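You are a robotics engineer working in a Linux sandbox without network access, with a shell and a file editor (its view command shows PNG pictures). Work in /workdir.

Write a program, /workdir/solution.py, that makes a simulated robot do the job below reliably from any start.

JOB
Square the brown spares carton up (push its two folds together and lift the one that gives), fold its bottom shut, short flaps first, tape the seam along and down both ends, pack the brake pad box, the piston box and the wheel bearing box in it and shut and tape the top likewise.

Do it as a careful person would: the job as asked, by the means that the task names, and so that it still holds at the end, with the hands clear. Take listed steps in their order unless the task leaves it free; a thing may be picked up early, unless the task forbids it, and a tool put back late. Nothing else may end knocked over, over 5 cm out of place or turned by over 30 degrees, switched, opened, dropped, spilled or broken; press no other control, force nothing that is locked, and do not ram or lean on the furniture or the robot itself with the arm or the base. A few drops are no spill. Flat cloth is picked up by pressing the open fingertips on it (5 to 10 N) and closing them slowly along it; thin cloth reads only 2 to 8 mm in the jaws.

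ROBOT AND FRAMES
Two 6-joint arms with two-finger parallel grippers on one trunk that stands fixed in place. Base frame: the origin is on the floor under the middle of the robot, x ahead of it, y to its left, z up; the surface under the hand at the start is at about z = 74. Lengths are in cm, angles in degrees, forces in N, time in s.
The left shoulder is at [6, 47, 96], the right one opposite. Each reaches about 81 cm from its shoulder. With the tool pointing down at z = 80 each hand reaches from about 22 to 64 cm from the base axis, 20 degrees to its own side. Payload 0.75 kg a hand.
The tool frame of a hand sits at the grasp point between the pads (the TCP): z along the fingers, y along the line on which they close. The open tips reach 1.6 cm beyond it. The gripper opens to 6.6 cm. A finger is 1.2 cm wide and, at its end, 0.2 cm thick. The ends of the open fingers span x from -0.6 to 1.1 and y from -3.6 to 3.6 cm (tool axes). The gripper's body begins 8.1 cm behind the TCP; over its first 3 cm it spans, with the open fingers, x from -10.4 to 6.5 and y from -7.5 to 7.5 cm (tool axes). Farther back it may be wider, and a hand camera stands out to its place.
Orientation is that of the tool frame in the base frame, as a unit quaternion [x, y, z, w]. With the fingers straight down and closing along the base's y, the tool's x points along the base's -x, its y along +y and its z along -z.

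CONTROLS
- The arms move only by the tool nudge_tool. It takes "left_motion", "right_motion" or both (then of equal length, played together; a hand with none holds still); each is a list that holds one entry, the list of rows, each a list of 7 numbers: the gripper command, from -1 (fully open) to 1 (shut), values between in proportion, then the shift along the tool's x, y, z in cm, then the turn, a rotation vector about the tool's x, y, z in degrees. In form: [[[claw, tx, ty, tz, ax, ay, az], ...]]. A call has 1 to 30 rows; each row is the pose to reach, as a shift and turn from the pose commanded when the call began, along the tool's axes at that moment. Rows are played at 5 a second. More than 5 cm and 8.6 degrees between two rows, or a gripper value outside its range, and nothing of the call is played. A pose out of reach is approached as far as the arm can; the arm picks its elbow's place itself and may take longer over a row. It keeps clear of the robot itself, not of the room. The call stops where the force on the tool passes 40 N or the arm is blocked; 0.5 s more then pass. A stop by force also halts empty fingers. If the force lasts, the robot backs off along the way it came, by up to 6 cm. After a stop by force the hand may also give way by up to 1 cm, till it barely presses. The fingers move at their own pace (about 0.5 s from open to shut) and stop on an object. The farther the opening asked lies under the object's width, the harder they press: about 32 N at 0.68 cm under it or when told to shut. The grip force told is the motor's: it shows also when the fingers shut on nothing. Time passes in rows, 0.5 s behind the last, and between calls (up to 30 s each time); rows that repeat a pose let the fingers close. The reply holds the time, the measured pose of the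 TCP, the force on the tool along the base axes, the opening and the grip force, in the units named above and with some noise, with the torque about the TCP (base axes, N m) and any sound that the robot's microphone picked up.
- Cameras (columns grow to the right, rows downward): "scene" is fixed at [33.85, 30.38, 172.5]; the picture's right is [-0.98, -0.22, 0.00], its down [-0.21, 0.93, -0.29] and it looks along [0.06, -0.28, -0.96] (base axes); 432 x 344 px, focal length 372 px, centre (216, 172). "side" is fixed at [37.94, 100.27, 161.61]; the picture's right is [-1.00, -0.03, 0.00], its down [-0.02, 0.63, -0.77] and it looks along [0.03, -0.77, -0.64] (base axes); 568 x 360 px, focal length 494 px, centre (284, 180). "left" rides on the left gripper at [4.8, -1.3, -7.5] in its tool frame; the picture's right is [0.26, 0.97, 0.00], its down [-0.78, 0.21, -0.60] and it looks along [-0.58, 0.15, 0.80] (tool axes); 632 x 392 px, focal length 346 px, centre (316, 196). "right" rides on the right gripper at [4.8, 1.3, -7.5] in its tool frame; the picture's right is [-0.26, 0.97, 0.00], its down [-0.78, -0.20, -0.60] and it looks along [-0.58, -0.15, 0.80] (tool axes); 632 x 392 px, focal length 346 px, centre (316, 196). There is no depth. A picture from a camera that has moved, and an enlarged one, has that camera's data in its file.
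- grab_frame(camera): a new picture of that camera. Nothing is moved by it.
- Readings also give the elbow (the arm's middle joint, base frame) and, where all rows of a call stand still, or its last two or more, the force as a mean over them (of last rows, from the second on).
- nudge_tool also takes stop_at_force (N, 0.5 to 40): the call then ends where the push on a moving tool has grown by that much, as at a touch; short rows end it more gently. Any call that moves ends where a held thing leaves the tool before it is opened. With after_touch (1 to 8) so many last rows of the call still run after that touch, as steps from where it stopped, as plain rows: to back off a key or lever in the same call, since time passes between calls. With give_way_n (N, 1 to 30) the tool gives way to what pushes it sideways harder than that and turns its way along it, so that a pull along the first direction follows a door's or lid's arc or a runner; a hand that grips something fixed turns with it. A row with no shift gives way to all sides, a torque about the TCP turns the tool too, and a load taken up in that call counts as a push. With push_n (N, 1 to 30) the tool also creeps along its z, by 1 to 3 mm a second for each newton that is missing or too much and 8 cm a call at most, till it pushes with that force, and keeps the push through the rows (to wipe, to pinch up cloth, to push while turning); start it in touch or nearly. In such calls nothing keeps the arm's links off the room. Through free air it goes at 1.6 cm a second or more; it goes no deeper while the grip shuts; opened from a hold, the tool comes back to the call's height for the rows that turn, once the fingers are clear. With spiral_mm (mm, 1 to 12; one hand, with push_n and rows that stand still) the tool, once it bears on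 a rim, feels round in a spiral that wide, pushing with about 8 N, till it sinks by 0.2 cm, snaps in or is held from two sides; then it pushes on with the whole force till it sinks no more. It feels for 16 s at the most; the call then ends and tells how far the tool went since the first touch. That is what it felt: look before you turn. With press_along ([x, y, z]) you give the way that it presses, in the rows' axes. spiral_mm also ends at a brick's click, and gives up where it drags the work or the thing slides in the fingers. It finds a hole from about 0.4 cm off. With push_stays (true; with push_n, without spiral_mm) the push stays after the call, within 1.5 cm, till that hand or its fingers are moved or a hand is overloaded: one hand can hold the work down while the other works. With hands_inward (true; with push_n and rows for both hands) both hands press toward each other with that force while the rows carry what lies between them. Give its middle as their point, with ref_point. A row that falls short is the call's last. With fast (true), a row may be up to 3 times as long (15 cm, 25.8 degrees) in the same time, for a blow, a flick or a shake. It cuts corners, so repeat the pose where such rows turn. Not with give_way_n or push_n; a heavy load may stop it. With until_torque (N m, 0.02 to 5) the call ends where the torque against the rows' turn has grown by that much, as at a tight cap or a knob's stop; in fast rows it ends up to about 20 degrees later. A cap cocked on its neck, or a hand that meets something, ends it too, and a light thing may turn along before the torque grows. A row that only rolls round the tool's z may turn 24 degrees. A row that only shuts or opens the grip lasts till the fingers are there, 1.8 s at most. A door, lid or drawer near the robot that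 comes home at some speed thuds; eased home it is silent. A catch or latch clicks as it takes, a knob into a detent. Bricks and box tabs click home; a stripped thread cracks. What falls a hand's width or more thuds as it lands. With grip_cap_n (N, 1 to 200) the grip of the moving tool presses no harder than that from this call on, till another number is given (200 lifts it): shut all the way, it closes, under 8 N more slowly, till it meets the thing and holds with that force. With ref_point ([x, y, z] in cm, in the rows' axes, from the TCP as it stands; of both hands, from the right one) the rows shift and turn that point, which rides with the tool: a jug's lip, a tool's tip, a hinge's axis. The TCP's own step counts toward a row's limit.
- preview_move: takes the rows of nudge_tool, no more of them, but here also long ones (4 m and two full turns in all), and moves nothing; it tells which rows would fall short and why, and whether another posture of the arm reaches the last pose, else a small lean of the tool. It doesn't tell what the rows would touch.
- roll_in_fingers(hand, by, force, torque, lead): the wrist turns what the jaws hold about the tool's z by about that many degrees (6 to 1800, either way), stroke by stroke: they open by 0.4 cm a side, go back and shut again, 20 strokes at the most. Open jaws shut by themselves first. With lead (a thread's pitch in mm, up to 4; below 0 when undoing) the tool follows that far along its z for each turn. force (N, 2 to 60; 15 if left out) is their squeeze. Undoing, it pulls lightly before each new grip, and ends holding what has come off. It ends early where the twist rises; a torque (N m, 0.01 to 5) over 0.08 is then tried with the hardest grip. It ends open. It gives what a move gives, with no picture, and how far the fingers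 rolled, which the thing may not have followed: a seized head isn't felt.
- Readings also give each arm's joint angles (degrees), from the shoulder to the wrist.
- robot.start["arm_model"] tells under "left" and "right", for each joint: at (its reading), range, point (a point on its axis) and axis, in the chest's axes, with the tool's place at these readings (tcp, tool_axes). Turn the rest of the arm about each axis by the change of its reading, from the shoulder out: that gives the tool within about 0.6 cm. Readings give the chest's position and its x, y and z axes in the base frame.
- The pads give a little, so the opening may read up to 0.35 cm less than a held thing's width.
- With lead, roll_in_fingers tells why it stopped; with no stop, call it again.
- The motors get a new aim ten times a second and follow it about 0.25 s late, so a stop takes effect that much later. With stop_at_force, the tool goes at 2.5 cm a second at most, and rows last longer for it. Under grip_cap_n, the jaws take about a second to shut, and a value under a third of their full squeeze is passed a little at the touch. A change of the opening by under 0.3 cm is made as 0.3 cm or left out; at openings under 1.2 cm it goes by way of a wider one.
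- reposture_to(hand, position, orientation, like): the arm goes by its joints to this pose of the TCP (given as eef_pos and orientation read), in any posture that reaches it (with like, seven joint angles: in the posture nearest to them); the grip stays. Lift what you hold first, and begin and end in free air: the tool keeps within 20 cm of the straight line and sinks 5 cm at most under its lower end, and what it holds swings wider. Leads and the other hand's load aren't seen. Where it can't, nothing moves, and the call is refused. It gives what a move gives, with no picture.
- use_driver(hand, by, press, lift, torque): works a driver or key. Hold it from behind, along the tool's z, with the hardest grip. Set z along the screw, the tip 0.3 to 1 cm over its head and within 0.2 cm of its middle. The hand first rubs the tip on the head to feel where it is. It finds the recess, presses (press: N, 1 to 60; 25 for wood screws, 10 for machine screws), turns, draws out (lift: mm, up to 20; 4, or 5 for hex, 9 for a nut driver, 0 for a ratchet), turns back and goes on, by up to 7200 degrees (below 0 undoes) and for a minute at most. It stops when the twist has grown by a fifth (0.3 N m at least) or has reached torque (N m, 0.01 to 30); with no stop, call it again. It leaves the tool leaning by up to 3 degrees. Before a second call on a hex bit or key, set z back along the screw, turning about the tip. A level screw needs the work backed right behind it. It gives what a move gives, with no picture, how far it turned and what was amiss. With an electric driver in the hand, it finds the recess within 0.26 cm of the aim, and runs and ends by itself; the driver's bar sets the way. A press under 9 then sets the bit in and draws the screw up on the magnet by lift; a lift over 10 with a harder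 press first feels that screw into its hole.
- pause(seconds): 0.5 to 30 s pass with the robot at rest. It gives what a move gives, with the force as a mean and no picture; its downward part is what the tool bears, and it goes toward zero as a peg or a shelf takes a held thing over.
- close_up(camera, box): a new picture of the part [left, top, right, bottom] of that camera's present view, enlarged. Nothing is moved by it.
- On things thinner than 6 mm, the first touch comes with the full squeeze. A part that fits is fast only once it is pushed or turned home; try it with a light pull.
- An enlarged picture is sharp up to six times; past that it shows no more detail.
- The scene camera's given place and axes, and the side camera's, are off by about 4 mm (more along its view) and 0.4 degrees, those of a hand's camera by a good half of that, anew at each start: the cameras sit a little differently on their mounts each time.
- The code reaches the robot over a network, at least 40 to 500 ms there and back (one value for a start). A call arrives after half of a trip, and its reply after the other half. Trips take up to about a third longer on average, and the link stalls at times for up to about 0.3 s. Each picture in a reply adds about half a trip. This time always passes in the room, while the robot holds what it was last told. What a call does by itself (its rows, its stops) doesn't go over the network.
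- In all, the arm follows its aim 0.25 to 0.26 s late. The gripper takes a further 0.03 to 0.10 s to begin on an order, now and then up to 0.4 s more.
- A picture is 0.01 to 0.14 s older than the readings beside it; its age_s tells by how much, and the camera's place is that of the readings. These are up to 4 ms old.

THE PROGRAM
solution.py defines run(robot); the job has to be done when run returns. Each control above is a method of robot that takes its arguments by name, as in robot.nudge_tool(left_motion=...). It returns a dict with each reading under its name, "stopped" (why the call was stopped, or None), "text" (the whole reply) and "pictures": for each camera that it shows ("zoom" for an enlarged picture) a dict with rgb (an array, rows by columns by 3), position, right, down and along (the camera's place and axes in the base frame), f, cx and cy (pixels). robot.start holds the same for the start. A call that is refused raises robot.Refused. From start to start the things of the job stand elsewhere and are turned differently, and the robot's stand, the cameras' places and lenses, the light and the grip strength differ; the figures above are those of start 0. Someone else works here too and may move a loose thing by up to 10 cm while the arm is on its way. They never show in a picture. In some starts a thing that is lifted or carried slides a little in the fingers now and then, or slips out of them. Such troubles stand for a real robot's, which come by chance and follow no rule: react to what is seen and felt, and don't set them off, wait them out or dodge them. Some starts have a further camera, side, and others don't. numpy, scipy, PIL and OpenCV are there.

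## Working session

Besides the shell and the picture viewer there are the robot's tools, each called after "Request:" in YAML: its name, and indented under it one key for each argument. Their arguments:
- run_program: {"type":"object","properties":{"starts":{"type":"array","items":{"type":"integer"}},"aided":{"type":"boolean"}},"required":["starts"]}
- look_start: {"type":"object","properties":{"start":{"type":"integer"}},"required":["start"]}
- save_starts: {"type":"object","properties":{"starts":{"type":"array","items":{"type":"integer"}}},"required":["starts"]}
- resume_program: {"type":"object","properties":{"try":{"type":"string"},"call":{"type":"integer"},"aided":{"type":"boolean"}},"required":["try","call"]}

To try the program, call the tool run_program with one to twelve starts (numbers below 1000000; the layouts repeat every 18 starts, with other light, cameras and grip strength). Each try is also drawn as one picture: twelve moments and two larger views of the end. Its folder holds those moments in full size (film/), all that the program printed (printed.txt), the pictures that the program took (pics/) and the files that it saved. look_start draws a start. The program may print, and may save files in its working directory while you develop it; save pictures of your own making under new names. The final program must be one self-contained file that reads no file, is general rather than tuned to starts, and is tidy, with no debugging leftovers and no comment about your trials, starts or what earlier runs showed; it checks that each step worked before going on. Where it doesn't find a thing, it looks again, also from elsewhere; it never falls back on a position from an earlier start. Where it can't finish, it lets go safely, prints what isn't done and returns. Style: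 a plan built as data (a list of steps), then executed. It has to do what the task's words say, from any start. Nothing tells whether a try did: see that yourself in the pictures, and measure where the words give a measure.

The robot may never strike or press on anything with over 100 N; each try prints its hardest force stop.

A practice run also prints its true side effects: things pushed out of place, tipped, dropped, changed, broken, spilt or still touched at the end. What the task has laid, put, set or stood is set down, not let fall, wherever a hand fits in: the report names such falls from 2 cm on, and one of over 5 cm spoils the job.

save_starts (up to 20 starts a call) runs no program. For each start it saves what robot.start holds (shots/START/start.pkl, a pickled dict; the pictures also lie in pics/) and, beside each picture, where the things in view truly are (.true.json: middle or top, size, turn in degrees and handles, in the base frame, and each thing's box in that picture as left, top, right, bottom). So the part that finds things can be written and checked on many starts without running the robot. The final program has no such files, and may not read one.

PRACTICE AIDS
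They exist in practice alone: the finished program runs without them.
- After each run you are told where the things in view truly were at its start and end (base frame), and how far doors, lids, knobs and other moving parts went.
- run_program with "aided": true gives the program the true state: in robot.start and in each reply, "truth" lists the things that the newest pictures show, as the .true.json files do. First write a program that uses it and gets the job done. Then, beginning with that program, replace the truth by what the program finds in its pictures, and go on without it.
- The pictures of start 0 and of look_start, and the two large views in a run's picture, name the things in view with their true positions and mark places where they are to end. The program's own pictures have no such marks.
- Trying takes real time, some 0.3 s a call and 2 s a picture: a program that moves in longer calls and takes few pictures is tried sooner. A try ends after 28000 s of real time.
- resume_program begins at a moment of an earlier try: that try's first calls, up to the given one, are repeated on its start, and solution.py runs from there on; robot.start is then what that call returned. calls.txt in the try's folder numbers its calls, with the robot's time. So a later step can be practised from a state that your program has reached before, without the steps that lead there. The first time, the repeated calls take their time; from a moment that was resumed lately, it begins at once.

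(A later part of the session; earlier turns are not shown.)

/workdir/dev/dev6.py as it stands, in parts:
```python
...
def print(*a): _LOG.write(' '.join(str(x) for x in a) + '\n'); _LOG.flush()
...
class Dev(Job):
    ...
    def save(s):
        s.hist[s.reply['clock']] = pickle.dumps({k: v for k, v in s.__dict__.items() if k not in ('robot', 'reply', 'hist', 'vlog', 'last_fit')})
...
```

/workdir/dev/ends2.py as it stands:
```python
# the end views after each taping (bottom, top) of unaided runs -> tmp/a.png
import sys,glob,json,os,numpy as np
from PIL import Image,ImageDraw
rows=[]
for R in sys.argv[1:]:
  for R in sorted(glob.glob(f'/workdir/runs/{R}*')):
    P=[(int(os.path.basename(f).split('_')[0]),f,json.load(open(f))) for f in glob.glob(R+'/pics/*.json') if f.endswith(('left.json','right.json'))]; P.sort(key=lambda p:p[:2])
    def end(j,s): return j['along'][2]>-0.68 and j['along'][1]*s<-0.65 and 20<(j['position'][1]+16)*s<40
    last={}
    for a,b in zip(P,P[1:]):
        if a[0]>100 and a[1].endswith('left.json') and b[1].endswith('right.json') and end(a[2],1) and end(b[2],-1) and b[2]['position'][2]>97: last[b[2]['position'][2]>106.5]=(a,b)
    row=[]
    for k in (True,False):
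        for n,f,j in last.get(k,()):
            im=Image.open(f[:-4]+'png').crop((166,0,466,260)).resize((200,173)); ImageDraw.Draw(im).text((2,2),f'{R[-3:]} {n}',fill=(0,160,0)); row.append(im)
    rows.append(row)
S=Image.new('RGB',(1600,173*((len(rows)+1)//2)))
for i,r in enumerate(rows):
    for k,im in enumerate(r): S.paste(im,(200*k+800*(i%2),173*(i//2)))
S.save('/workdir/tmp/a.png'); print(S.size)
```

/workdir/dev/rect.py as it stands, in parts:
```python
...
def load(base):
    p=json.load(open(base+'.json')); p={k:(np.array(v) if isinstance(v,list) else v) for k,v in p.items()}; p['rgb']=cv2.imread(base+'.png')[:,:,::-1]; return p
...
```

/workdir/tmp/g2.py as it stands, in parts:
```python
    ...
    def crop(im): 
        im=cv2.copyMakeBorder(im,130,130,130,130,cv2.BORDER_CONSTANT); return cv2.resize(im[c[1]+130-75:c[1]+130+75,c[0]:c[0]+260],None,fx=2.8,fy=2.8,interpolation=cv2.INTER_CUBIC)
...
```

View /workdir/tmp/a.png

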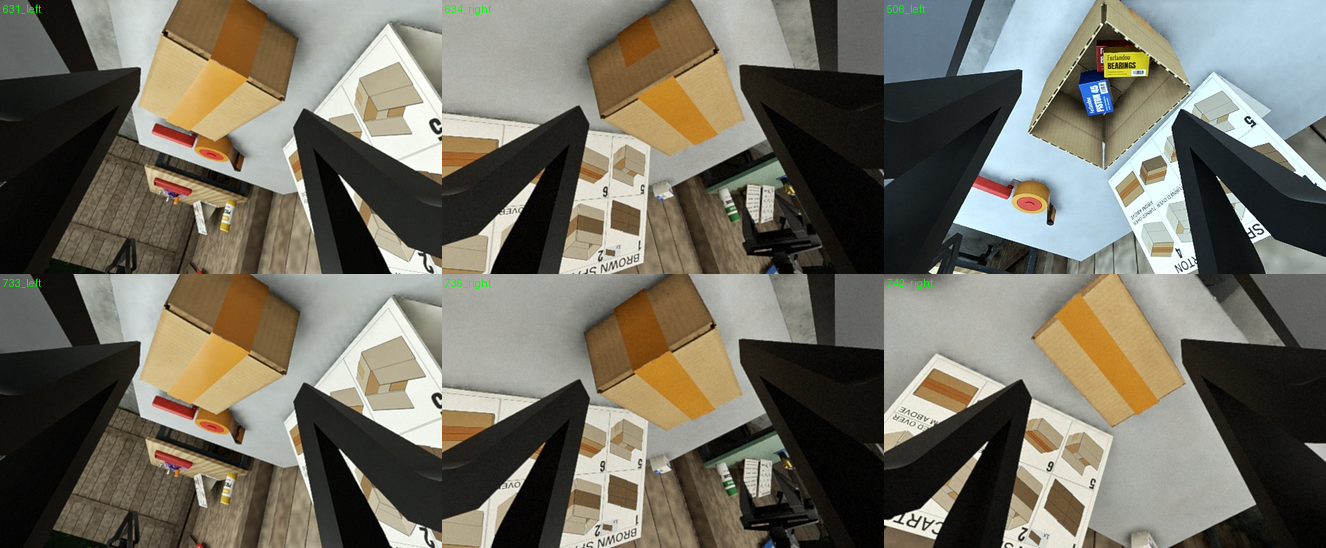

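Request:
run_program:
  starts: [164,165,166,167,168,169]

```text
start 164: the program ran to its end; ended at 1377 s after 554 calls; force stops 0; side effects: none; picture: runs/173_start164/film.png
truly, at the start (base frame, cm): brown spares carton middle [33.1, -6.6, 74.2], turned -85.0 degrees; brake pad box middle [51.9, 9.3, 75.5], turned -140.0 degrees; brown spares carton inside top [28.6, -6.9, 81.8], turned -85.0 degrees; piston box middle [36.2, 22.0, 76.6], turned -92.0 degrees; wheel bearing box middle [57.3, 26.5, 75.4], turned -11.0 degrees; brown spares carton left bottom flap middle [24.4, -4.3, 74.8], turned to 0.0 degrees (shut 90.0, open 0.0); brown spares carton left wall middle [32.8, -3.6, 74.8], turned to 2.0 degrees (shut 90.0, open 0.0); brown spares carton front bottom flap middle [24.2, -7.3, 74.2], turned to 0.0 degrees (shut 90.0, open 0.0); brown spares carton back bottom flap middle [25.6, -22.3, 75.1], turned to 0.0 degrees (shut 90.0, open 0.0); brown spares carton left top flap middle [41.3, -2.8, 74.8], turned to 0.0 degrees (shut 90.0, open 0.0); brown spares carton back wall middle [34.4, -21.5, 75.1], turned to 178.0 degrees (shut 90.0, open 0.0); brown spares carton front top flap middle [41.9, -5.8, 74.2], turned to 0.0 degrees (shut 90.0, open 0.0); brown spares carton back top flap middle [43.3, -20.7, 75.1], turned to 0.0 degrees (shut 90.0, open 0.0)
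truly, at the end (base frame, cm): brown spares carton middle [46.2, -17.1, 79.2], turned -100.0 degrees; brake pad box middle [40.4, -12.5, 76.2], turned -153.0 degrees; brown spares carton inside top [38.6, -15.7, 74.8], turned -100.0 degrees; piston box middle [39.8, -20.6, 77.3], turned 126.0 degrees; wheel bearing box middle [40.8, -12.1, 79.1], turned 27.0 degrees; brown spares carton right top flap middle [37.4, -22.5, 83.9], turned to 90.0 degrees (shut 90.0, open 0.0); brown spares carton back top flap middle [34.8, -15.1, 84.3], turned to 90.2 degrees (shut 90.0, open 0.0); brown spares carton right wall middle [36.7, -26.2, 79.2], turned to 89.9 degrees (shut 90.0, open 0.0); brown spares carton front top flap middle [42.4, -16.4, 84.3], turned to 90.3 degrees (shut 90.0, open 0.0); brown spares carton back wall middle [31.0, -14.4, 79.2], turned to 90.1 degrees (shut 90.0, open 0.0); brown spares carton left top flap middle [39.8, -9.0, 83.9], turned to 90.0 degrees (shut 90.0, open 0.0); brown spares carton back bottom flap middle [34.8, -15.1, 74.2], turned to 90.0 degrees (shut 90.0, open 0.0); brown spares carton front bottom flap middle [42.4, -16.4, 74.2], turned to 90.0 degrees (shut 90.0, open 0.0); red tape gun middle [44.1, -48.3, 76.9], turned -1.0 degrees; brown spares carton left wall middle [40.5, -5.2, 79.2], turned to 89.9 degrees (shut 90.0, open 0.0); brown spares carton left bottom flap middle [39.8, -9.0, 74.5], turned to 89.7 degrees (shut 90.0, open 0.0)
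truly, parts that move: brown spares carton left bottom flap turns from 90 (shut) to 0 (open) degrees: 0 at the start, 0 to 115 on the way, 89.7 at the end; brown spares carton left wall turns from 90 (shut) to 0 (open) degrees: 2 at the start, 2 to 135 on the way, 89.9 at the end; brown spares carton front bottom flap turns from 90 (shut) to 0 (open) degrees: 0 at the start, 0 to 90.3 on the way, 90 at the end; brown spares carton back bottom flap turns from 90 (shut) to 0 (open) degrees: 0 at the start, 0 to 90.3 on the way, 90 at the end; brown spares carton left top flap turns from 90 (shut) to 0 (open) degrees: 0 at the start, 0 to 111.4 on the way, 90 at the end; brown spares carton back wall turns from 90 (shut) to 0 (open) degrees: 178 at the start, 45 to 178 on the way, 90.1 at the end; brown spares carton front top flap turns from 90 (shut) to 0 (open) degrees: 0 at the start, -2 to 90.3 on the way, 90.3 at the end; brown spares carton back top flap turns from 90 (shut) to 0 (open) degrees: 0 at the start, -1.3 to 90.3 on the way, 90.2 at the end
The job is done.

start 165: the program ran to its end; ended at 1873 s after 908 calls; force stops 0; side effects: none; picture: runs/173_start165/film.png
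truly, at the start (base frame, cm): brown spares carton middle [39.0, -11.1, 74.2], turned -85.0 degrees; brake pad box middle [31.1, 6.3, 75.5], turned -100.0 degrees; brown spares carton inside top [34.6, -11.5, 81.8], turned -85.0 degrees; piston box middle [51.5, 17.2, 76.6], turned 5.0 degrees; wheel bearing box middle [51.8, 4.7, 75.4], turned -7.0 degrees; brown spares carton back wall middle [40.4, -26.0, 75.1], turned to 178.0 degrees (shut 90.0, open 0.0); brown spares carton left wall middle [38.8, -8.1, 74.8], turned to 2.0 degrees (shut 90.0, open 0.0); brown spares carton back bottom flap middle [31.6, -26.8, 75.1], turned to 0.0 degrees (shut 90.0, open 0.0); brown spares carton front bottom flap middle [30.2, -11.9, 74.2], turned to 0.0 degrees (shut 90.0, open 0.0); brown spares carton left bottom flap middle [30.3, -8.8, 74.8], turned to 0.0 degrees (shut 90.0, open 0.0); brown spares carton back top flap middle [49.3, -25.2, 75.1], turned to 0.0 degrees (shut 90.0, open 0.0); brown spares carton front top flap middle [47.9, -10.2, 74.2], turned to 0.0 degrees (shut 90.0, open 0.0); brown spares carton left top flap middle [47.2, -7.3, 74.8], turned to 0.0 degrees (shut 90.0, open 0.0); leaflet middle [78.1, -15.9, 87.3], turned -77.0 degrees
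truly, at the end (base frame, cm): brown spares carton middle [46.5, -16.9, 79.2], turned -100.0 degrees; brake pad box middle [41.1, -11.7, 76.2], turned -154.0 degrees; brown spares carton inside top [39.0, -15.6, 74.8], turned -100.0 degrees; piston box middle [40.5, -20.6, 77.3], turned -52.0 degrees; wheel bearing box middle [41.3, -12.0, 79.1], turned 27.0 degrees; brown spares carton right top flap middle [37.8, -22.3, 83.9], turned to 90.0 degrees (shut 90.0, open 0.0); brown spares carton back top flap middle [35.2, -14.9, 84.3], turned to 90.2 degrees (shut 90.0, open 0.0); brown spares carton right wall middle [37.1, -26.1, 79.2], turned to 90.0 degrees (shut 90.0, open 0.0); brown spares carton front top flap middle [42.8, -16.2, 84.3], turned to 90.3 degrees (shut 90.0, open 0.0); brown spares carton back wall middle [31.4, -14.3, 79.2], turned to 90.0 degrees (shut 90.0, open 0.0); brown spares carton left top flap middle [40.1, -8.8, 83.9], turned to 90.0 degrees (shut 90.0, open 0.0); brown spares carton back bottom flap middle [35.2, -14.9, 74.2], turned to 90.0 degrees (shut 90.0, open 0.0); brown spares carton front bottom flap middle [42.8, -16.2, 74.2], turned to 90.0 degrees (shut 90.0, open 0.0); brown spares carton left wall middle [40.8, -5.0, 79.2], turned to 90.0 degrees (shut 90.0, open 0.0); brown spares carton left bottom flap middle [40.1, -8.8, 74.5], turned to 89.7 degrees (shut 90.0, open 0.0); red tape gun middle [49.3, -57.5, 76.9], turned 1.0 degrees
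truly, parts that move: brown spares carton back wall turns from 90 (shut) to 0 (open) degrees: 178 at the start, 45 to 178 on the way, 90 at the end; brown spares carton left wall turns from 90 (shut) to 0 (open) degrees: 2 at the start, 2 to 135 on the way, 90 at the end; brown spares carton back bottom flap turns from 90 (shut) to 0 (open) degrees: 0 at the start, 0 to 90.4 on the way, 90 at the end; brown spares carton front bottom flap turns from 90 (shut) to 0 (open) degrees: 0 at the start, 0 to 90.3 on the way, 90 at the end; brown spares carton left bottom flap turns from 90 (shut) to 0 (open) degrees: 0 at the start, 0 to 115.1 on the way, 89.7 at the end; brown spares carton back top flap turns from 90 (shut) to 0 (open) degrees: 0 at the start, -1.2 to 90.3 on the way, 90.2 at the end; brown spares carton front top flap turns from 90 (shut) to 0 (open) degrees: 0 at the start, -5.9 to 90.3 on the way, 90.3 at the end; brown spares carton left top flap turns from 90 (shut) to 0 (open) degrees: 0 at the start, 0 to 114.9 on the way, 90 at the end
Trouble at "square the carton up": the piston box is not where it was seen
Trouble at "tape its bottom": the tape does not hold the seam and both ends
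Trouble at "tape its top": the tape does not hold the seam and both ends
Trouble at "tape its top": stopped in row 13 (right hand): the held thing left the tool; the commanded pose is now the measured one
The job is done.

start 166: the program ran to its end; ended at 1275 s after 565 calls; force stops 0; side effects: none; picture: runs/173_start166/film.png
truly, at the start (base frame, cm): brown spares carton middle [40.5, -6.9, 74.2], turned -85.0 degrees; brake pad box middle [35.1, 12.4, 75.5], turned 23.0 degrees; brown spares carton inside top [36.0, -7.3, 81.8], turned -85.0 degrees; piston box middle [50.8, 12.8, 76.6], turned 3.0 degrees; wheel bearing box middle [61.9, 7.6, 75.4], turned 135.0 degrees; brown spares carton back wall middle [41.7, -21.8, 75.1], turned to 178.0 degrees (shut 90.0, open 0.0); brown spares carton back bottom flap middle [32.9, -22.6, 75.1], turned to 0.0 degrees (shut 90.0, open 0.0); brown spares carton right wall middle [42.0, -24.8, 74.4], turned to 2.0 degrees (shut 90.0, open 0.0); brown spares carton right bottom flap middle [33.5, -25.5, 74.4], turned to -0.0 degrees (shut 90.0, open 0.0); brown spares carton back top flap middle [50.6, -21.1, 75.1], turned to 0.0 degrees (shut 90.0, open 0.0); brown spares carton front bottom flap middle [31.6, -7.6, 74.2], turned to 0.0 degrees (shut 90.0, open 0.0); brown spares carton left wall middle [40.2, -3.9, 74.8], turned to 2.0 degrees (shut 90.0, open 0.0); brown spares carton left bottom flap middle [31.7, -4.6, 74.8], turned to 0.0 degrees (shut 90.0, open 0.0); brown spares carton right top flap middle [50.5, -24.1, 74.4], turned to -0.0 degrees (shut 90.0, open 0.0); brown spares carton front top flap middle [49.3, -6.1, 74.2], turned to 0.0 degrees (shut 90.0, open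 0.0); brown spares carton left top flap middle [48.7, -3.2, 74.8], turned to 0.0 degrees (shut 90.0, open 0.0)
truly, at the end (base frame, cm): brown spares carton middle [46.6, -16.7, 79.2], turned -100.0 degrees; brake pad box middle [41.4, -11.3, 76.2], turned 27.0 degrees; brown spares carton inside top [39.0, -15.4, 74.8], turned -100.0 degrees; piston box middle [40.2, -20.1, 77.3], turned -53.0 degrees; wheel bearing box middle [41.7, -11.6, 79.1], turned -153.0 degrees; brown spares carton right top flap middle [37.8, -22.2, 83.9], turned to 90.0 degrees (shut 90.0, open 0.0); brown spares carton back top flap middle [35.2, -14.8, 84.3], turned to 90.3 degrees (shut 90.0, open 0.0); brown spares carton right wall middle [37.2, -25.9, 79.2], turned to 89.7 degrees (shut 90.0, open 0.0); brown spares carton front top flap middle [42.8, -16.0, 84.3], turned to 90.3 degrees (shut 90.0, open 0.0); brown spares carton back wall middle [31.4, -14.1, 79.2], turned to 90.3 degrees (shut 90.0, open 0.0); brown spares carton left top flap middle [40.2, -8.6, 83.9], turned to 90.0 degrees (shut 90.0, open 0.0); brown spares carton right bottom flap middle [37.8, -22.2, 74.5], turned to 89.7 degrees (shut 90.0, open 0.0); brown spares carton back bottom flap middle [35.2, -14.8, 74.2], turned to 90.0 degrees (shut 90.0, open 0.0); brown spares carton front bottom flap middle [42.8, -16.0, 74.2], turned to 90.0 degrees (shut 90.0, open 0.0); brown spares carton left wall middle [40.8, -4.9, 79.2], turned to 89.7 degrees (shut 90.0, open 0.0); brown spares carton left bottom flap middle [40.2, -8.6, 74.5], turned to 89.7 degrees (shut 90.0, open 0.0)
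truly, parts that move: brown spares carton back wall turns from 90 (shut) to 0 (open) degrees: 178 at the start, 45.4 to 178 on the way, 90.3 at the end; brown spares carton back bottom flap turns from 90 (shut) to 0 (open) degrees: 0 at the start, 0 to 90.4 on the way, 90 at the end; brown spares carton right wall turns from 90 (shut) to 0 (open) degrees: 2 at the start, 2 to 134.6 on the way, 89.7 at the end; brown spares carton right bottom flap turns from 90 (shut) to 0 (open) degrees: -0 at the start, -0 to 114.8 on the way, 89.7 at the end; brown spares carton back top flap turns from 90 (shut) to 0 (open) degrees: 0 at the start, -1.1 to 90.3 on the way, 90.3 at the end; brown spares carton front bottom flap turns from 90 (shut) to 0 (open) degrees: 0 at the start, 0 to 90.3 on the way, 90 at the end; brown spares carton left wall turns from 90 (shut) to 0 (open) degrees: 2 at the start, 2 to 134.6 on the way, 89.7 at the end; brown spares carton left bottom flap turns from 90 (shut) to 0 (open) degrees: 0 at the start, 0 to 113.1 on the way, 89.7 at the end
The job is done.

start 167: the program ran to its end; ended at 1420 s after 549 calls; force stops 0; side effects: none; picture: runs/173_start167/film.png
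truly, at the start (base frame, cm): brown spares carton middle [38.3, -10.9, 74.2], turned -77.0 degrees; brake pad box middle [32.5, 8.5, 75.5], turned 80.0 degrees; brown spares carton inside top [34.0, -11.9, 81.8], turned -77.0 degrees; piston box middle [42.3, 27.4, 76.6], turned 59.0 degrees; wheel bearing box middle [55.1, 9.6, 75.4], turned -143.0 degrees; brown spares carton left bottom flap middle [29.4, -9.9, 74.8], turned to 0.0 degrees (shut 90.0, open 0.0); brown spares carton front bottom flap middle [29.7, -12.9, 74.2], turned to 0.0 degrees (shut 90.0, open 0.0); brown spares carton left wall middle [37.7, -7.9, 74.8], turned to 2.0 degrees (shut 90.0, open 0.0); brown spares carton back bottom flap middle [33.1, -27.5, 75.1], turned to 0.0 degrees (shut 90.0, open 0.0); brown spares carton back wall middle [41.8, -25.5, 75.1], turned to 178.0 degrees (shut 90.0, open 0.0); brown spares carton left top flap middle [45.9, -6.0, 74.8], turned to 0.0 degrees (shut 90.0, open 0.0); brown spares carton front top flap middle [47.0, -8.8, 74.2], turned to 0.0 degrees (shut 90.0, open 0.0); brown spares carton back top flap middle [50.4, -23.4, 75.1], turned to 0.0 degrees (shut 90.0, open 0.0)
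truly, at the end (base frame, cm): brown spares carton middle [46.9, -17.6, 79.2], turned -100.0 degrees; brake pad box middle [41.6, -12.7, 76.2], turned 27.0 degrees; brown spares carton inside top [39.4, -16.3, 74.8], turned -100.0 degrees; piston box middle [40.7, -21.1, 77.3], turned -54.0 degrees; wheel bearing box middle [41.9, -13.3, 79.1], turned -153.0 degrees; brown spares carton right top flap middle [38.1, -23.0, 83.9], turned to 90.0 degrees (shut 90.0, open 0.0); brown spares carton back top flap middle [35.5, -15.6, 84.3], turned to 90.2 degrees (shut 90.0, open 0.0); brown spares carton right wall middle [37.4, -26.8, 79.2], turned to 89.9 degrees (shut 90.0, open 0.0); brown spares carton front top flap middle [43.1, -17.0, 84.3], turned to 90.3 degrees (shut 90.0, open 0.0); brown spares carton back wall middle [31.8, -14.9, 79.2], turned to 90.1 degrees (shut 90.0, open 0.0); brown spares carton left top flap middle [40.6, -9.5, 83.9], turned to 90.0 degrees (shut 90.0, open 0.0); brown spares carton back bottom flap middle [35.5, -15.6, 74.2], turned to 90.0 degrees (shut 90.0, open 0.0); brown spares carton front bottom flap middle [43.1, -17.0, 74.2], turned to 90.0 degrees (shut 90.0, open 0.0); brown spares carton left wall middle [41.3, -5.7, 79.2], turned to 89.9 degrees (shut 90.0, open 0.0); brown spares carton left bottom flap middle [40.6, -9.5, 74.5], turned to 89.7 degrees (shut 90.0, open 0.0); red tape gun middle [49.6, -48.5, 76.9], turned -1.0 degrees
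truly, parts that move: brown spares carton left bottom flap turns from 90 (shut) to 0 (open) degrees: 0 at the start, 0 to 114.7 on the way, 89.7 at the end; brown spares carton front bottom flap turns from 90 (shut) to 0 (open) degrees: 0 at the start, 0 to 90.4 on the way, 90 at the end; brown spares carton left wall turns from 90 (shut) to 0 (open) degrees: 2 at the start, 2 to 135 on the way, 89.9 at the end; brown spares carton back bottom flap turns from 90 (shut) to 0 (open) degrees: 0 at the start, 0 to 90.3 on the way, 90 at the end; brown spares carton back wall turns from 90 (shut) to 0 (open) degrees: 178 at the start, 45 to 178 on the way, 90.1 at the end; brown spares carton left top flap turns from 90 (shut) to 0 (open) degrees: 0 at the start, 0 to 115.1 on the way, 90 at the end; brown spares carton front top flap turns from 90 (shut) to 0 (open) degrees: 0 at the start, -2.9 to 90.4 on the way, 90.3 at the end; brown spares carton back top flap turns from 90 (shut) to 0 (open) degrees: 0 at the start, -2 to 90.3 on the way, 90.2 at the end
The job is done.

start 168: the program ran to its end; ended at 1551 s after 744 calls; force stops 0; side effects: none; picture: runs/173_start168/film.png
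truly, at the start (base frame, cm): brown spares carton middle [38.6, -24.8, 74.2], turned -87.0 degrees; brake pad box middle [33.4, 3.3, 75.5], turned 171.0 degrees; brown spares carton inside top [34.1, -25.0, 81.8], turned -87.0 degrees; piston box middle [45.3, 0.6, 76.6], turned -82.0 degrees; wheel bearing box middle [54.9, -2.2, 75.4], turned -18.0 degrees; brown spares carton back wall middle [39.3, -39.8, 75.1], turned to 178.0 degrees (shut 90.0, open 0.0); brown spares carton back bottom flap middle [30.4, -40.2, 75.1], turned to 0.0 degrees (shut 90.0, open 0.0); brown spares carton right wall middle [39.4, -42.8, 74.4], turned to 2.0 degrees (shut 90.0, open 0.0); brown spares carton right bottom flap middle [30.9, -43.2, 74.4], turned to -0.0 degrees (shut 90.0, open 0.0); brown spares carton back top flap middle [48.1, -39.3, 75.1], turned to 0.0 degrees (shut 90.0, open 0.0); brown spares carton right top flap middle [47.9, -42.4, 74.4], turned to -0.0 degrees (shut 90.0, open 0.0); brown spares carton front bottom flap middle [29.7, -25.2, 74.2], turned to 0.0 degrees (shut 90.0, open 0.0); brown spares carton left wall middle [38.4, -21.8, 74.8], turned to 2.0 degrees (shut 90.0, open 0.0); brown spares carton left bottom flap middle [29.9, -22.2, 74.8], turned to 0.0 degrees (shut 90.0, open 0.0); brown spares carton front top flap middle [47.4, -24.4, 74.2], turned to 0.0 degrees (shut 90.0, open 0.0); red tape gun middle [49.4, -63.5, 76.9], turned 0.0 degrees
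truly, at the end (base frame, cm): brown spares carton middle [47.1, -17.1, 79.2], turned -100.0 degrees; brake pad box middle [41.7, -11.7, 76.2], turned -153.0 degrees; brown spares carton inside top [39.5, -15.7, 74.8], turned -100.0 degrees; piston box middle [41.0, -21.0, 77.3], turned -53.0 degrees; wheel bearing box middle [41.8, -12.1, 79.1], turned 25.0 degrees; brown spares carton right top flap middle [38.3, -22.4, 83.9], turned to 90.0 degrees (shut 90.0, open 0.0); brown spares carton back top flap middle [35.7, -15.0, 84.3], turned to 90.3 degrees (shut 90.0, open 0.0); brown spares carton right wall middle [37.6, -26.2, 79.2], turned to 89.9 degrees (shut 90.0, open 0.0); brown spares carton front top flap middle [43.3, -16.4, 84.3], turned to 90.3 degrees (shut 90.0, open 0.0); brown spares carton back wall middle [32.0, -14.3, 79.2], turned to 90.1 degrees (shut 90.0, open 0.0); brown spares carton left top flap middle [40.7, -8.9, 83.9], turned to 90.0 degrees (shut 90.0, open 0.0); brown spares carton back bottom flap middle [35.7, -15.0, 74.2], turned to 90.0 degrees (shut 90.0, open 0.0); brown spares carton front bottom flap middle [43.3, -16.4, 74.2], turned to 90.0 degrees (shut 90.0, open 0.0); brown spares carton left wall middle [41.4, -5.2, 79.2], turned to 89.9 degrees (shut 90.0, open 0.0); brown spares carton left bottom flap middle [40.7, -8.9, 74.5], turned to 89.7 degrees (shut 90.0, open 0.0)
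truly, parts that move: brown spares carton back wall turns from 90 (shut) to 0 (open) degrees: 178 at the start, 46.3 to 178 on the way, 90.1 at the end; brown spares carton back bottom flap turns from 90 (shut) to 0 (open) degrees: 0 at the start, 0 to 90.3 on the way, 90 at the end; brown spares carton right wall turns from 90 (shut) to 0 (open) degrees: 2 at the start, 2 to 133.7 on the way, 89.9 at the end; brown spares carton right bottom flap turns from 90 (shut) to 0 (open) degrees: -0 at the start, -0 to 110.4 on the way, 89.7 at the end; brown spares carton back top flap turns from 90 (shut) to 0 (open) degrees: 0 at the start, -2.3 to 90.3 on the way, 90.3 at the end; brown spares carton right top flap turns from 90 (shut) to 0 (open) degrees: -0 at the start, -0 to 108 on the way, 90 at the end; brown spares carton front bottom flap turns from 90 (shut) to 0 (open) degrees: 0 at the start, 0 to 90.3 on the way, 90 at the end; brown spares carton left wall turns from 90 (shut) to 0 (open) degrees: 2 at the start, 2 to 133.7 on the way, 89.9 at the end
Trouble at "square the carton up": the fold has not given
Trouble at "square the carton up": stopped in row 21 (right hand): the arm was blocked (hand on something outside); the commanded pose is now the measured one
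Trouble at "square the carton up": the fold has not given
Trouble at "square the carton up": a finger has met the brake pad box
The job is done.

start 169: the program ran to its end; ended at 1354 s after 539 calls; force stops 0; side effects: none; picture: runs/173_start169/film.png
truly, at the start (base frame, cm): brown spares carton middle [47.7, -10.1, 74.2], turned -103.0 degrees; brake pad box middle [37.7, 9.3, 75.5], turned 137.0 degrees; brown spares carton inside top [43.4, -9.1, 81.8], turned -103.0 degrees; piston box middle [56.2, 9.6, 76.6], turned -161.0 degrees; wheel bearing box middle [59.7, 22.7, 75.4], turned -140.0 degrees; brown spares carton back bottom flap middle [35.7, -22.7, 75.1], turned to 0.0 degrees (shut 90.0, open 0.0); brown spares carton front bottom flap middle [39.1, -8.1, 74.2], turned to 0.0 degrees (shut 90.0, open 0.0); brown spares carton left bottom flap middle [40.2, -5.3, 74.8], turned to 0.0 degrees (shut 90.0, open 0.0); brown spares carton right bottom flap middle [35.4, -25.8, 74.4], turned to -0.0 degrees (shut 90.0, open 0.0); brown spares carton back wall middle [44.4, -24.7, 75.1], turned to 178.0 degrees (shut 90.0, open 0.0); brown spares carton left wall middle [48.4, -7.2, 74.8], turned to 2.0 degrees (shut 90.0, open 0.0); brown spares carton right wall middle [43.7, -27.7, 74.4], turned to 2.0 degrees (shut 90.0, open 0.0); brown spares carton back top flap middle [53.0, -26.8, 75.1], turned to 0.0 degrees (shut 90.0, open 0.0); brown spares carton left top flap middle [56.7, -9.1, 74.8], turned to 0.0 degrees (shut 90.0, open 0.0); brown spares carton front top flap middle [56.4, -12.2, 74.2], turned to 0.0 degrees (shut 90.0, open 0.0); brown spares carton right top flap middle [51.9, -29.6, 74.4], turned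 to -0.0 degrees (shut 90.0, open 0.0)
truly, at the end (base frame, cm): brown spares carton middle [47.1, -16.9, 79.2], turned -100.0 degrees; brake pad box middle [41.5, -11.9, 76.2], turned -151.0 degrees; brown spares carton inside top [39.5, -15.6, 74.8], turned -100.0 degrees; piston box middle [41.1, -20.6, 77.3], turned 127.0 degrees; wheel bearing box middle [41.9, -12.2, 79.1], turned -154.0 degrees; brown spares carton right top flap middle [38.3, -22.3, 83.9], turned to 90.0 degrees (shut 90.0, open 0.0); brown spares carton back top flap middle [35.7, -14.9, 84.3], turned to 90.1 degrees (shut 90.0, open 0.0); brown spares carton right wall middle [37.6, -26.1, 79.2], turned to 89.8 degrees (shut 90.0, open 0.0); brown spares carton front top flap middle [43.3, -16.2, 84.3], turned to 90.3 degrees (shut 90.0, open 0.0); brown spares carton back wall middle [32.0, -14.2, 79.2], turned to 90.2 degrees (shut 90.0, open 0.0); brown spares carton left top flap middle [40.7, -8.8, 83.9], turned to 90.0 degrees (shut 90.0, open 0.0); brown spares carton right bottom flap middle [38.3, -22.3, 74.5], turned to 89.7 degrees (shut 90.0, open 0.0); brown spares carton back bottom flap middle [35.7, -14.9, 74.2], turned to 90.0 degrees (shut 90.0, open 0.0); brown spares carton front bottom flap middle [43.3, -16.2, 74.2], turned to 90.0 degrees (shut 90.0, open 0.0); brown spares carton left wall middle [41.4, -5.1, 79.2], turned to 89.8 degrees (shut 90.0, open 0.0); brown spares carton left bottom flap middle [40.7, -8.8, 74.5], turned to 89.7 degrees (shut 90.0, open 0.0)
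truly, parts that move: brown spares carton back bottom flap turns from 90 (shut) to 0 (open) degrees: 0 at the start, 0 to 90.4 on the way, 90 at the end; brown spares carton front bottom flap turns from 90 (shut) to 0 (open) degrees: 0 at the start, 0 to 90.3 on the way, 90 at the end; brown spares carton left bottom flap turns from 90 (shut) to 0 (open) degrees: 0 at the start, 0 to 114.9 on the way, 89.7 at the end; brown spares carton right bottom flap turns from 90 (shut) to 0 (open) degrees: -0 at the start, -0 to 114.8 on the way, 89.7 at the end; brown spares carton back wall turns from 90 (shut) to 0 (open) degrees: 178 at the start, 45 to 178 on the way, 90.2 at the end; brown spares carton left wall turns from 90 (shut) to 0 (open) degrees: 2 at the start, 2 to 135 on the way, 89.8 at the end; brown spares carton right wall turns from 90 (shut) to 0 (open) degrees: 2 at the start, 2 to 135 on the way, 89.8 at the end; brown spares carton back top flap turns from 90 (shut) to 0 (open) degrees: 0 at the start, -0.6 to 90.3 on the way, 90.1 at the end
The job is done.
```

```bash
cd /workdir && cmp solution.py old/final_171.py && echo same; python3 dev/ends2.py 173 && cp tmp/a.png tmp/b.png; python3 - <<'EOF'
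import glob,json,os,subprocess
R='/workdir/runs/173_start165'
P=[(int(os.path.basename(f).split('_')[0]),f,json.load(open(f))) for f in glob.glob(R+'/pics/*.json') if f.endswith(('left.json','right.json'))]; P.sort(key=lambda p:p[:2])
def end(j,s): return j['along'][2]>-0.68 and j['along'][1]*s<-0.65 and 20<(j['position'][1]+16)*s<40
fs=[]
for a,b in zip(P,P[1:]):
    if a[0]>100 and a[1].endswith('left.json') and b[1].endswith('right.json') and end(a[2],1) and end(b[2],-1) and b[2]['position'][2]>97: fs+=[a[1][:-4]+'png',b[1][:-4]+'png']
print([os.path.basename(f) for f in fs])
from PIL import Image,ImageDraw
S=Image.new('RGB',(1440,208*((len(fs)+5)//6)))
for i,f in enumerate(fs):
    im=Image.open(f).crop((166,0,466,260)).resize((240,208)); ImageDraw.Draw(im).text((2,2),os.path.basename(f),fill=(0,160,0)); S.paste(im,(240*(i%6),208*(i//6)))
S.save('/workdir/tmp/a.png')
EOF
```

```text
same
(1600, 519)
['379_left.png', '382_right.png', '400_left.png', '403_right.png', '493_left.png', '496_right.png', '765_left.png', '768_right.png', '785_left.png', '788_right.png', '887_left.png', '890_right.png', '961_left.png', '964_right.png']
```

View /workdir/tmp/b.png

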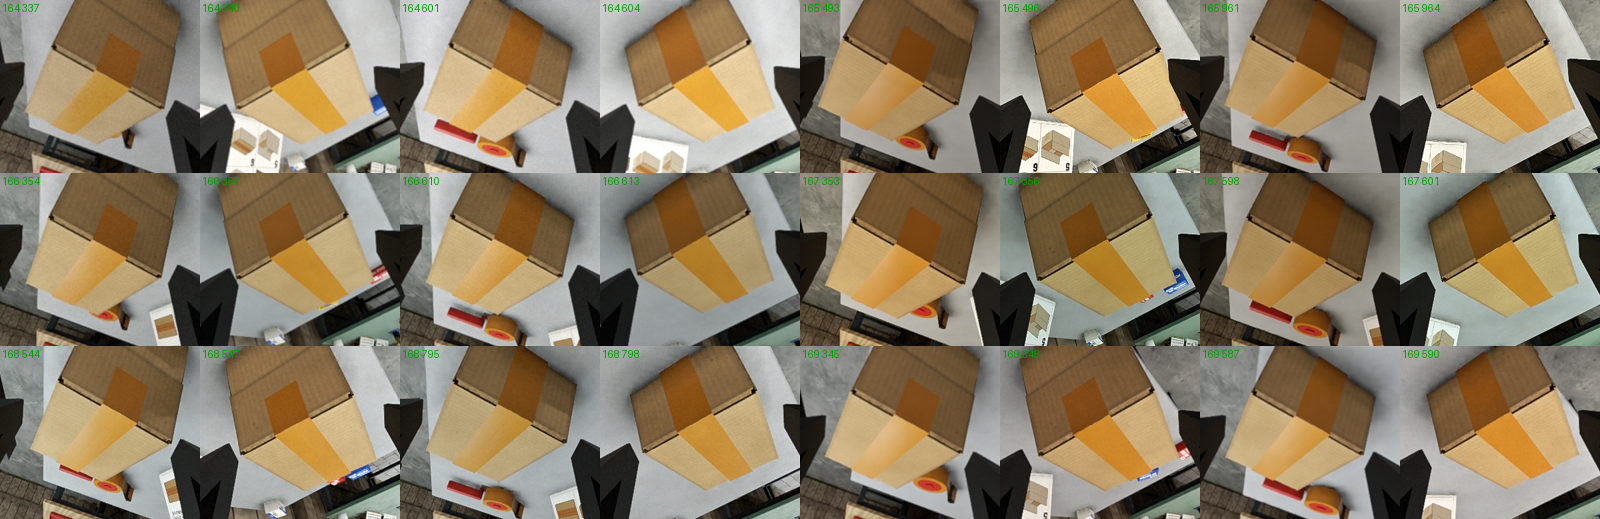

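View /workdir/tmp/a.png

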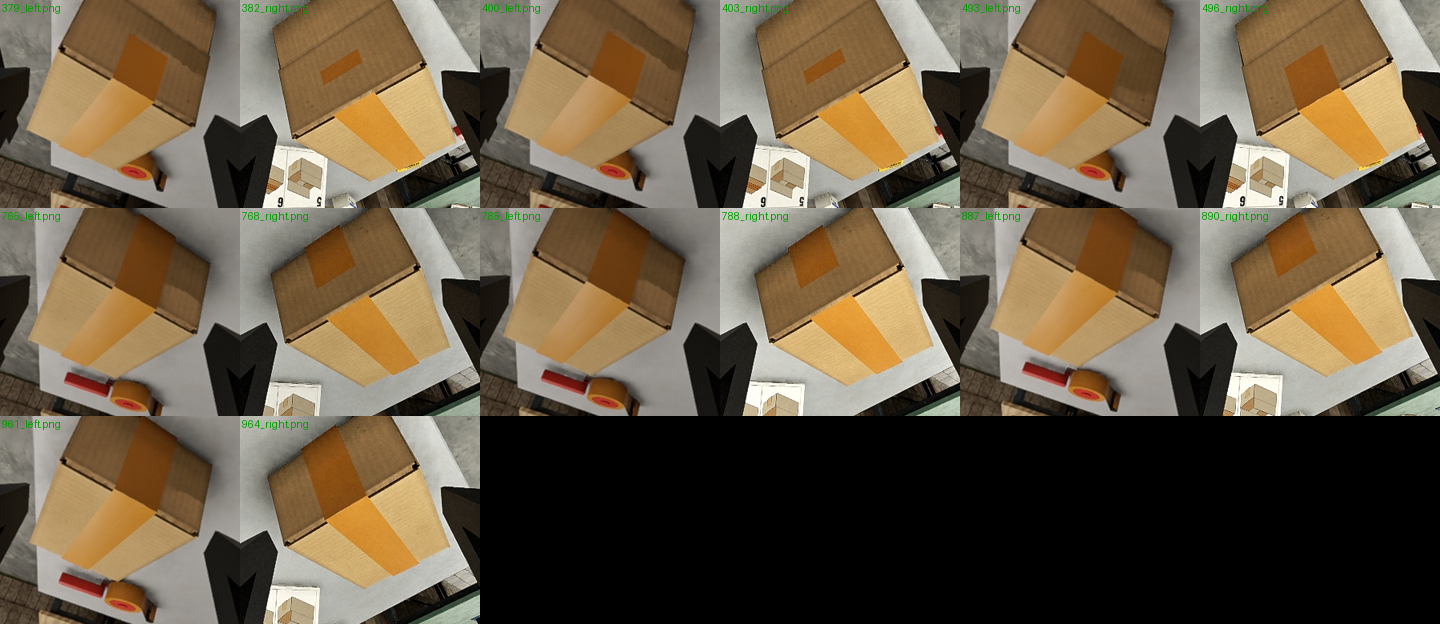

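```bash
cd /workdir && python3 -m py_compile solution.py && cmp solution.py runs/173_start169/solution.py && cmp solution.py runs/171_start152/solution.py && echo "same file as tried"; grep -n "open(\|pickle\|truth\|self\.mark\|last_fit\|imwrite\|\.save(\|TODO" solution.py; grep -n -i "#.*\(trial\|start [0-9]\|run [0-9]\|debug\)" solution.py; grep -n "print(\|^import\|^from" solution.py; cat runs/17[123]_start*/printed.txt | sed 's/^Trouble at "[^"]*": //; s/row [0-9]*/row N/' | cut -c1-80 | sort | uniq -c; grep -l Trouble runs/17[123]_start*/printed.txt | wc -l
```

```text
same file as tried
1:import math
2:import re
3:from collections import namedtuple
4:from contextlib import suppress
5:from functools import cached_property, lru_cache, partial
6:from itertools import chain, product
8:import cv2
9:import numpy as np
10:from scipy.optimize import minimize
11:from scipy.sparse import coo_matrix
12:from scipy.sparse.csgraph import connected_components, dijkstra
13:from scipy.spatial.transform import Rotation
1338:def footprint(spot, size):
1855:        return gap_between(footprint(spot, size), [WORK_PLACE, left_hand, *track]) < 0.5 + 0.8 * self.cramped + more
1909:                    points = footprint(spot, box.form)
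2005:            print(f'Trouble at "{step.words}": {trouble}')
2017:            print('Not done:', '; '.join(step.words for step in PLAN[number:]))
2019:    print('The job is done.')
     18 The job is done.
      1 a finger has met the brake pad box
      4 stopped in row N (left hand): the held thing left the tool; the commanded pose i
      1 stopped in row N (right hand): the arm was blocked (hand on something outside); 
      1 stopped in row N (right hand): the held thing left the tool; the commanded pose 
      2 the brake pad box is not where it was seen
      1 the fingers have not closed on the piston box
      3 the fold has not given
      1 the piston box is not where it was seen
      3 the tape does not hold the seam and both ends
7
```

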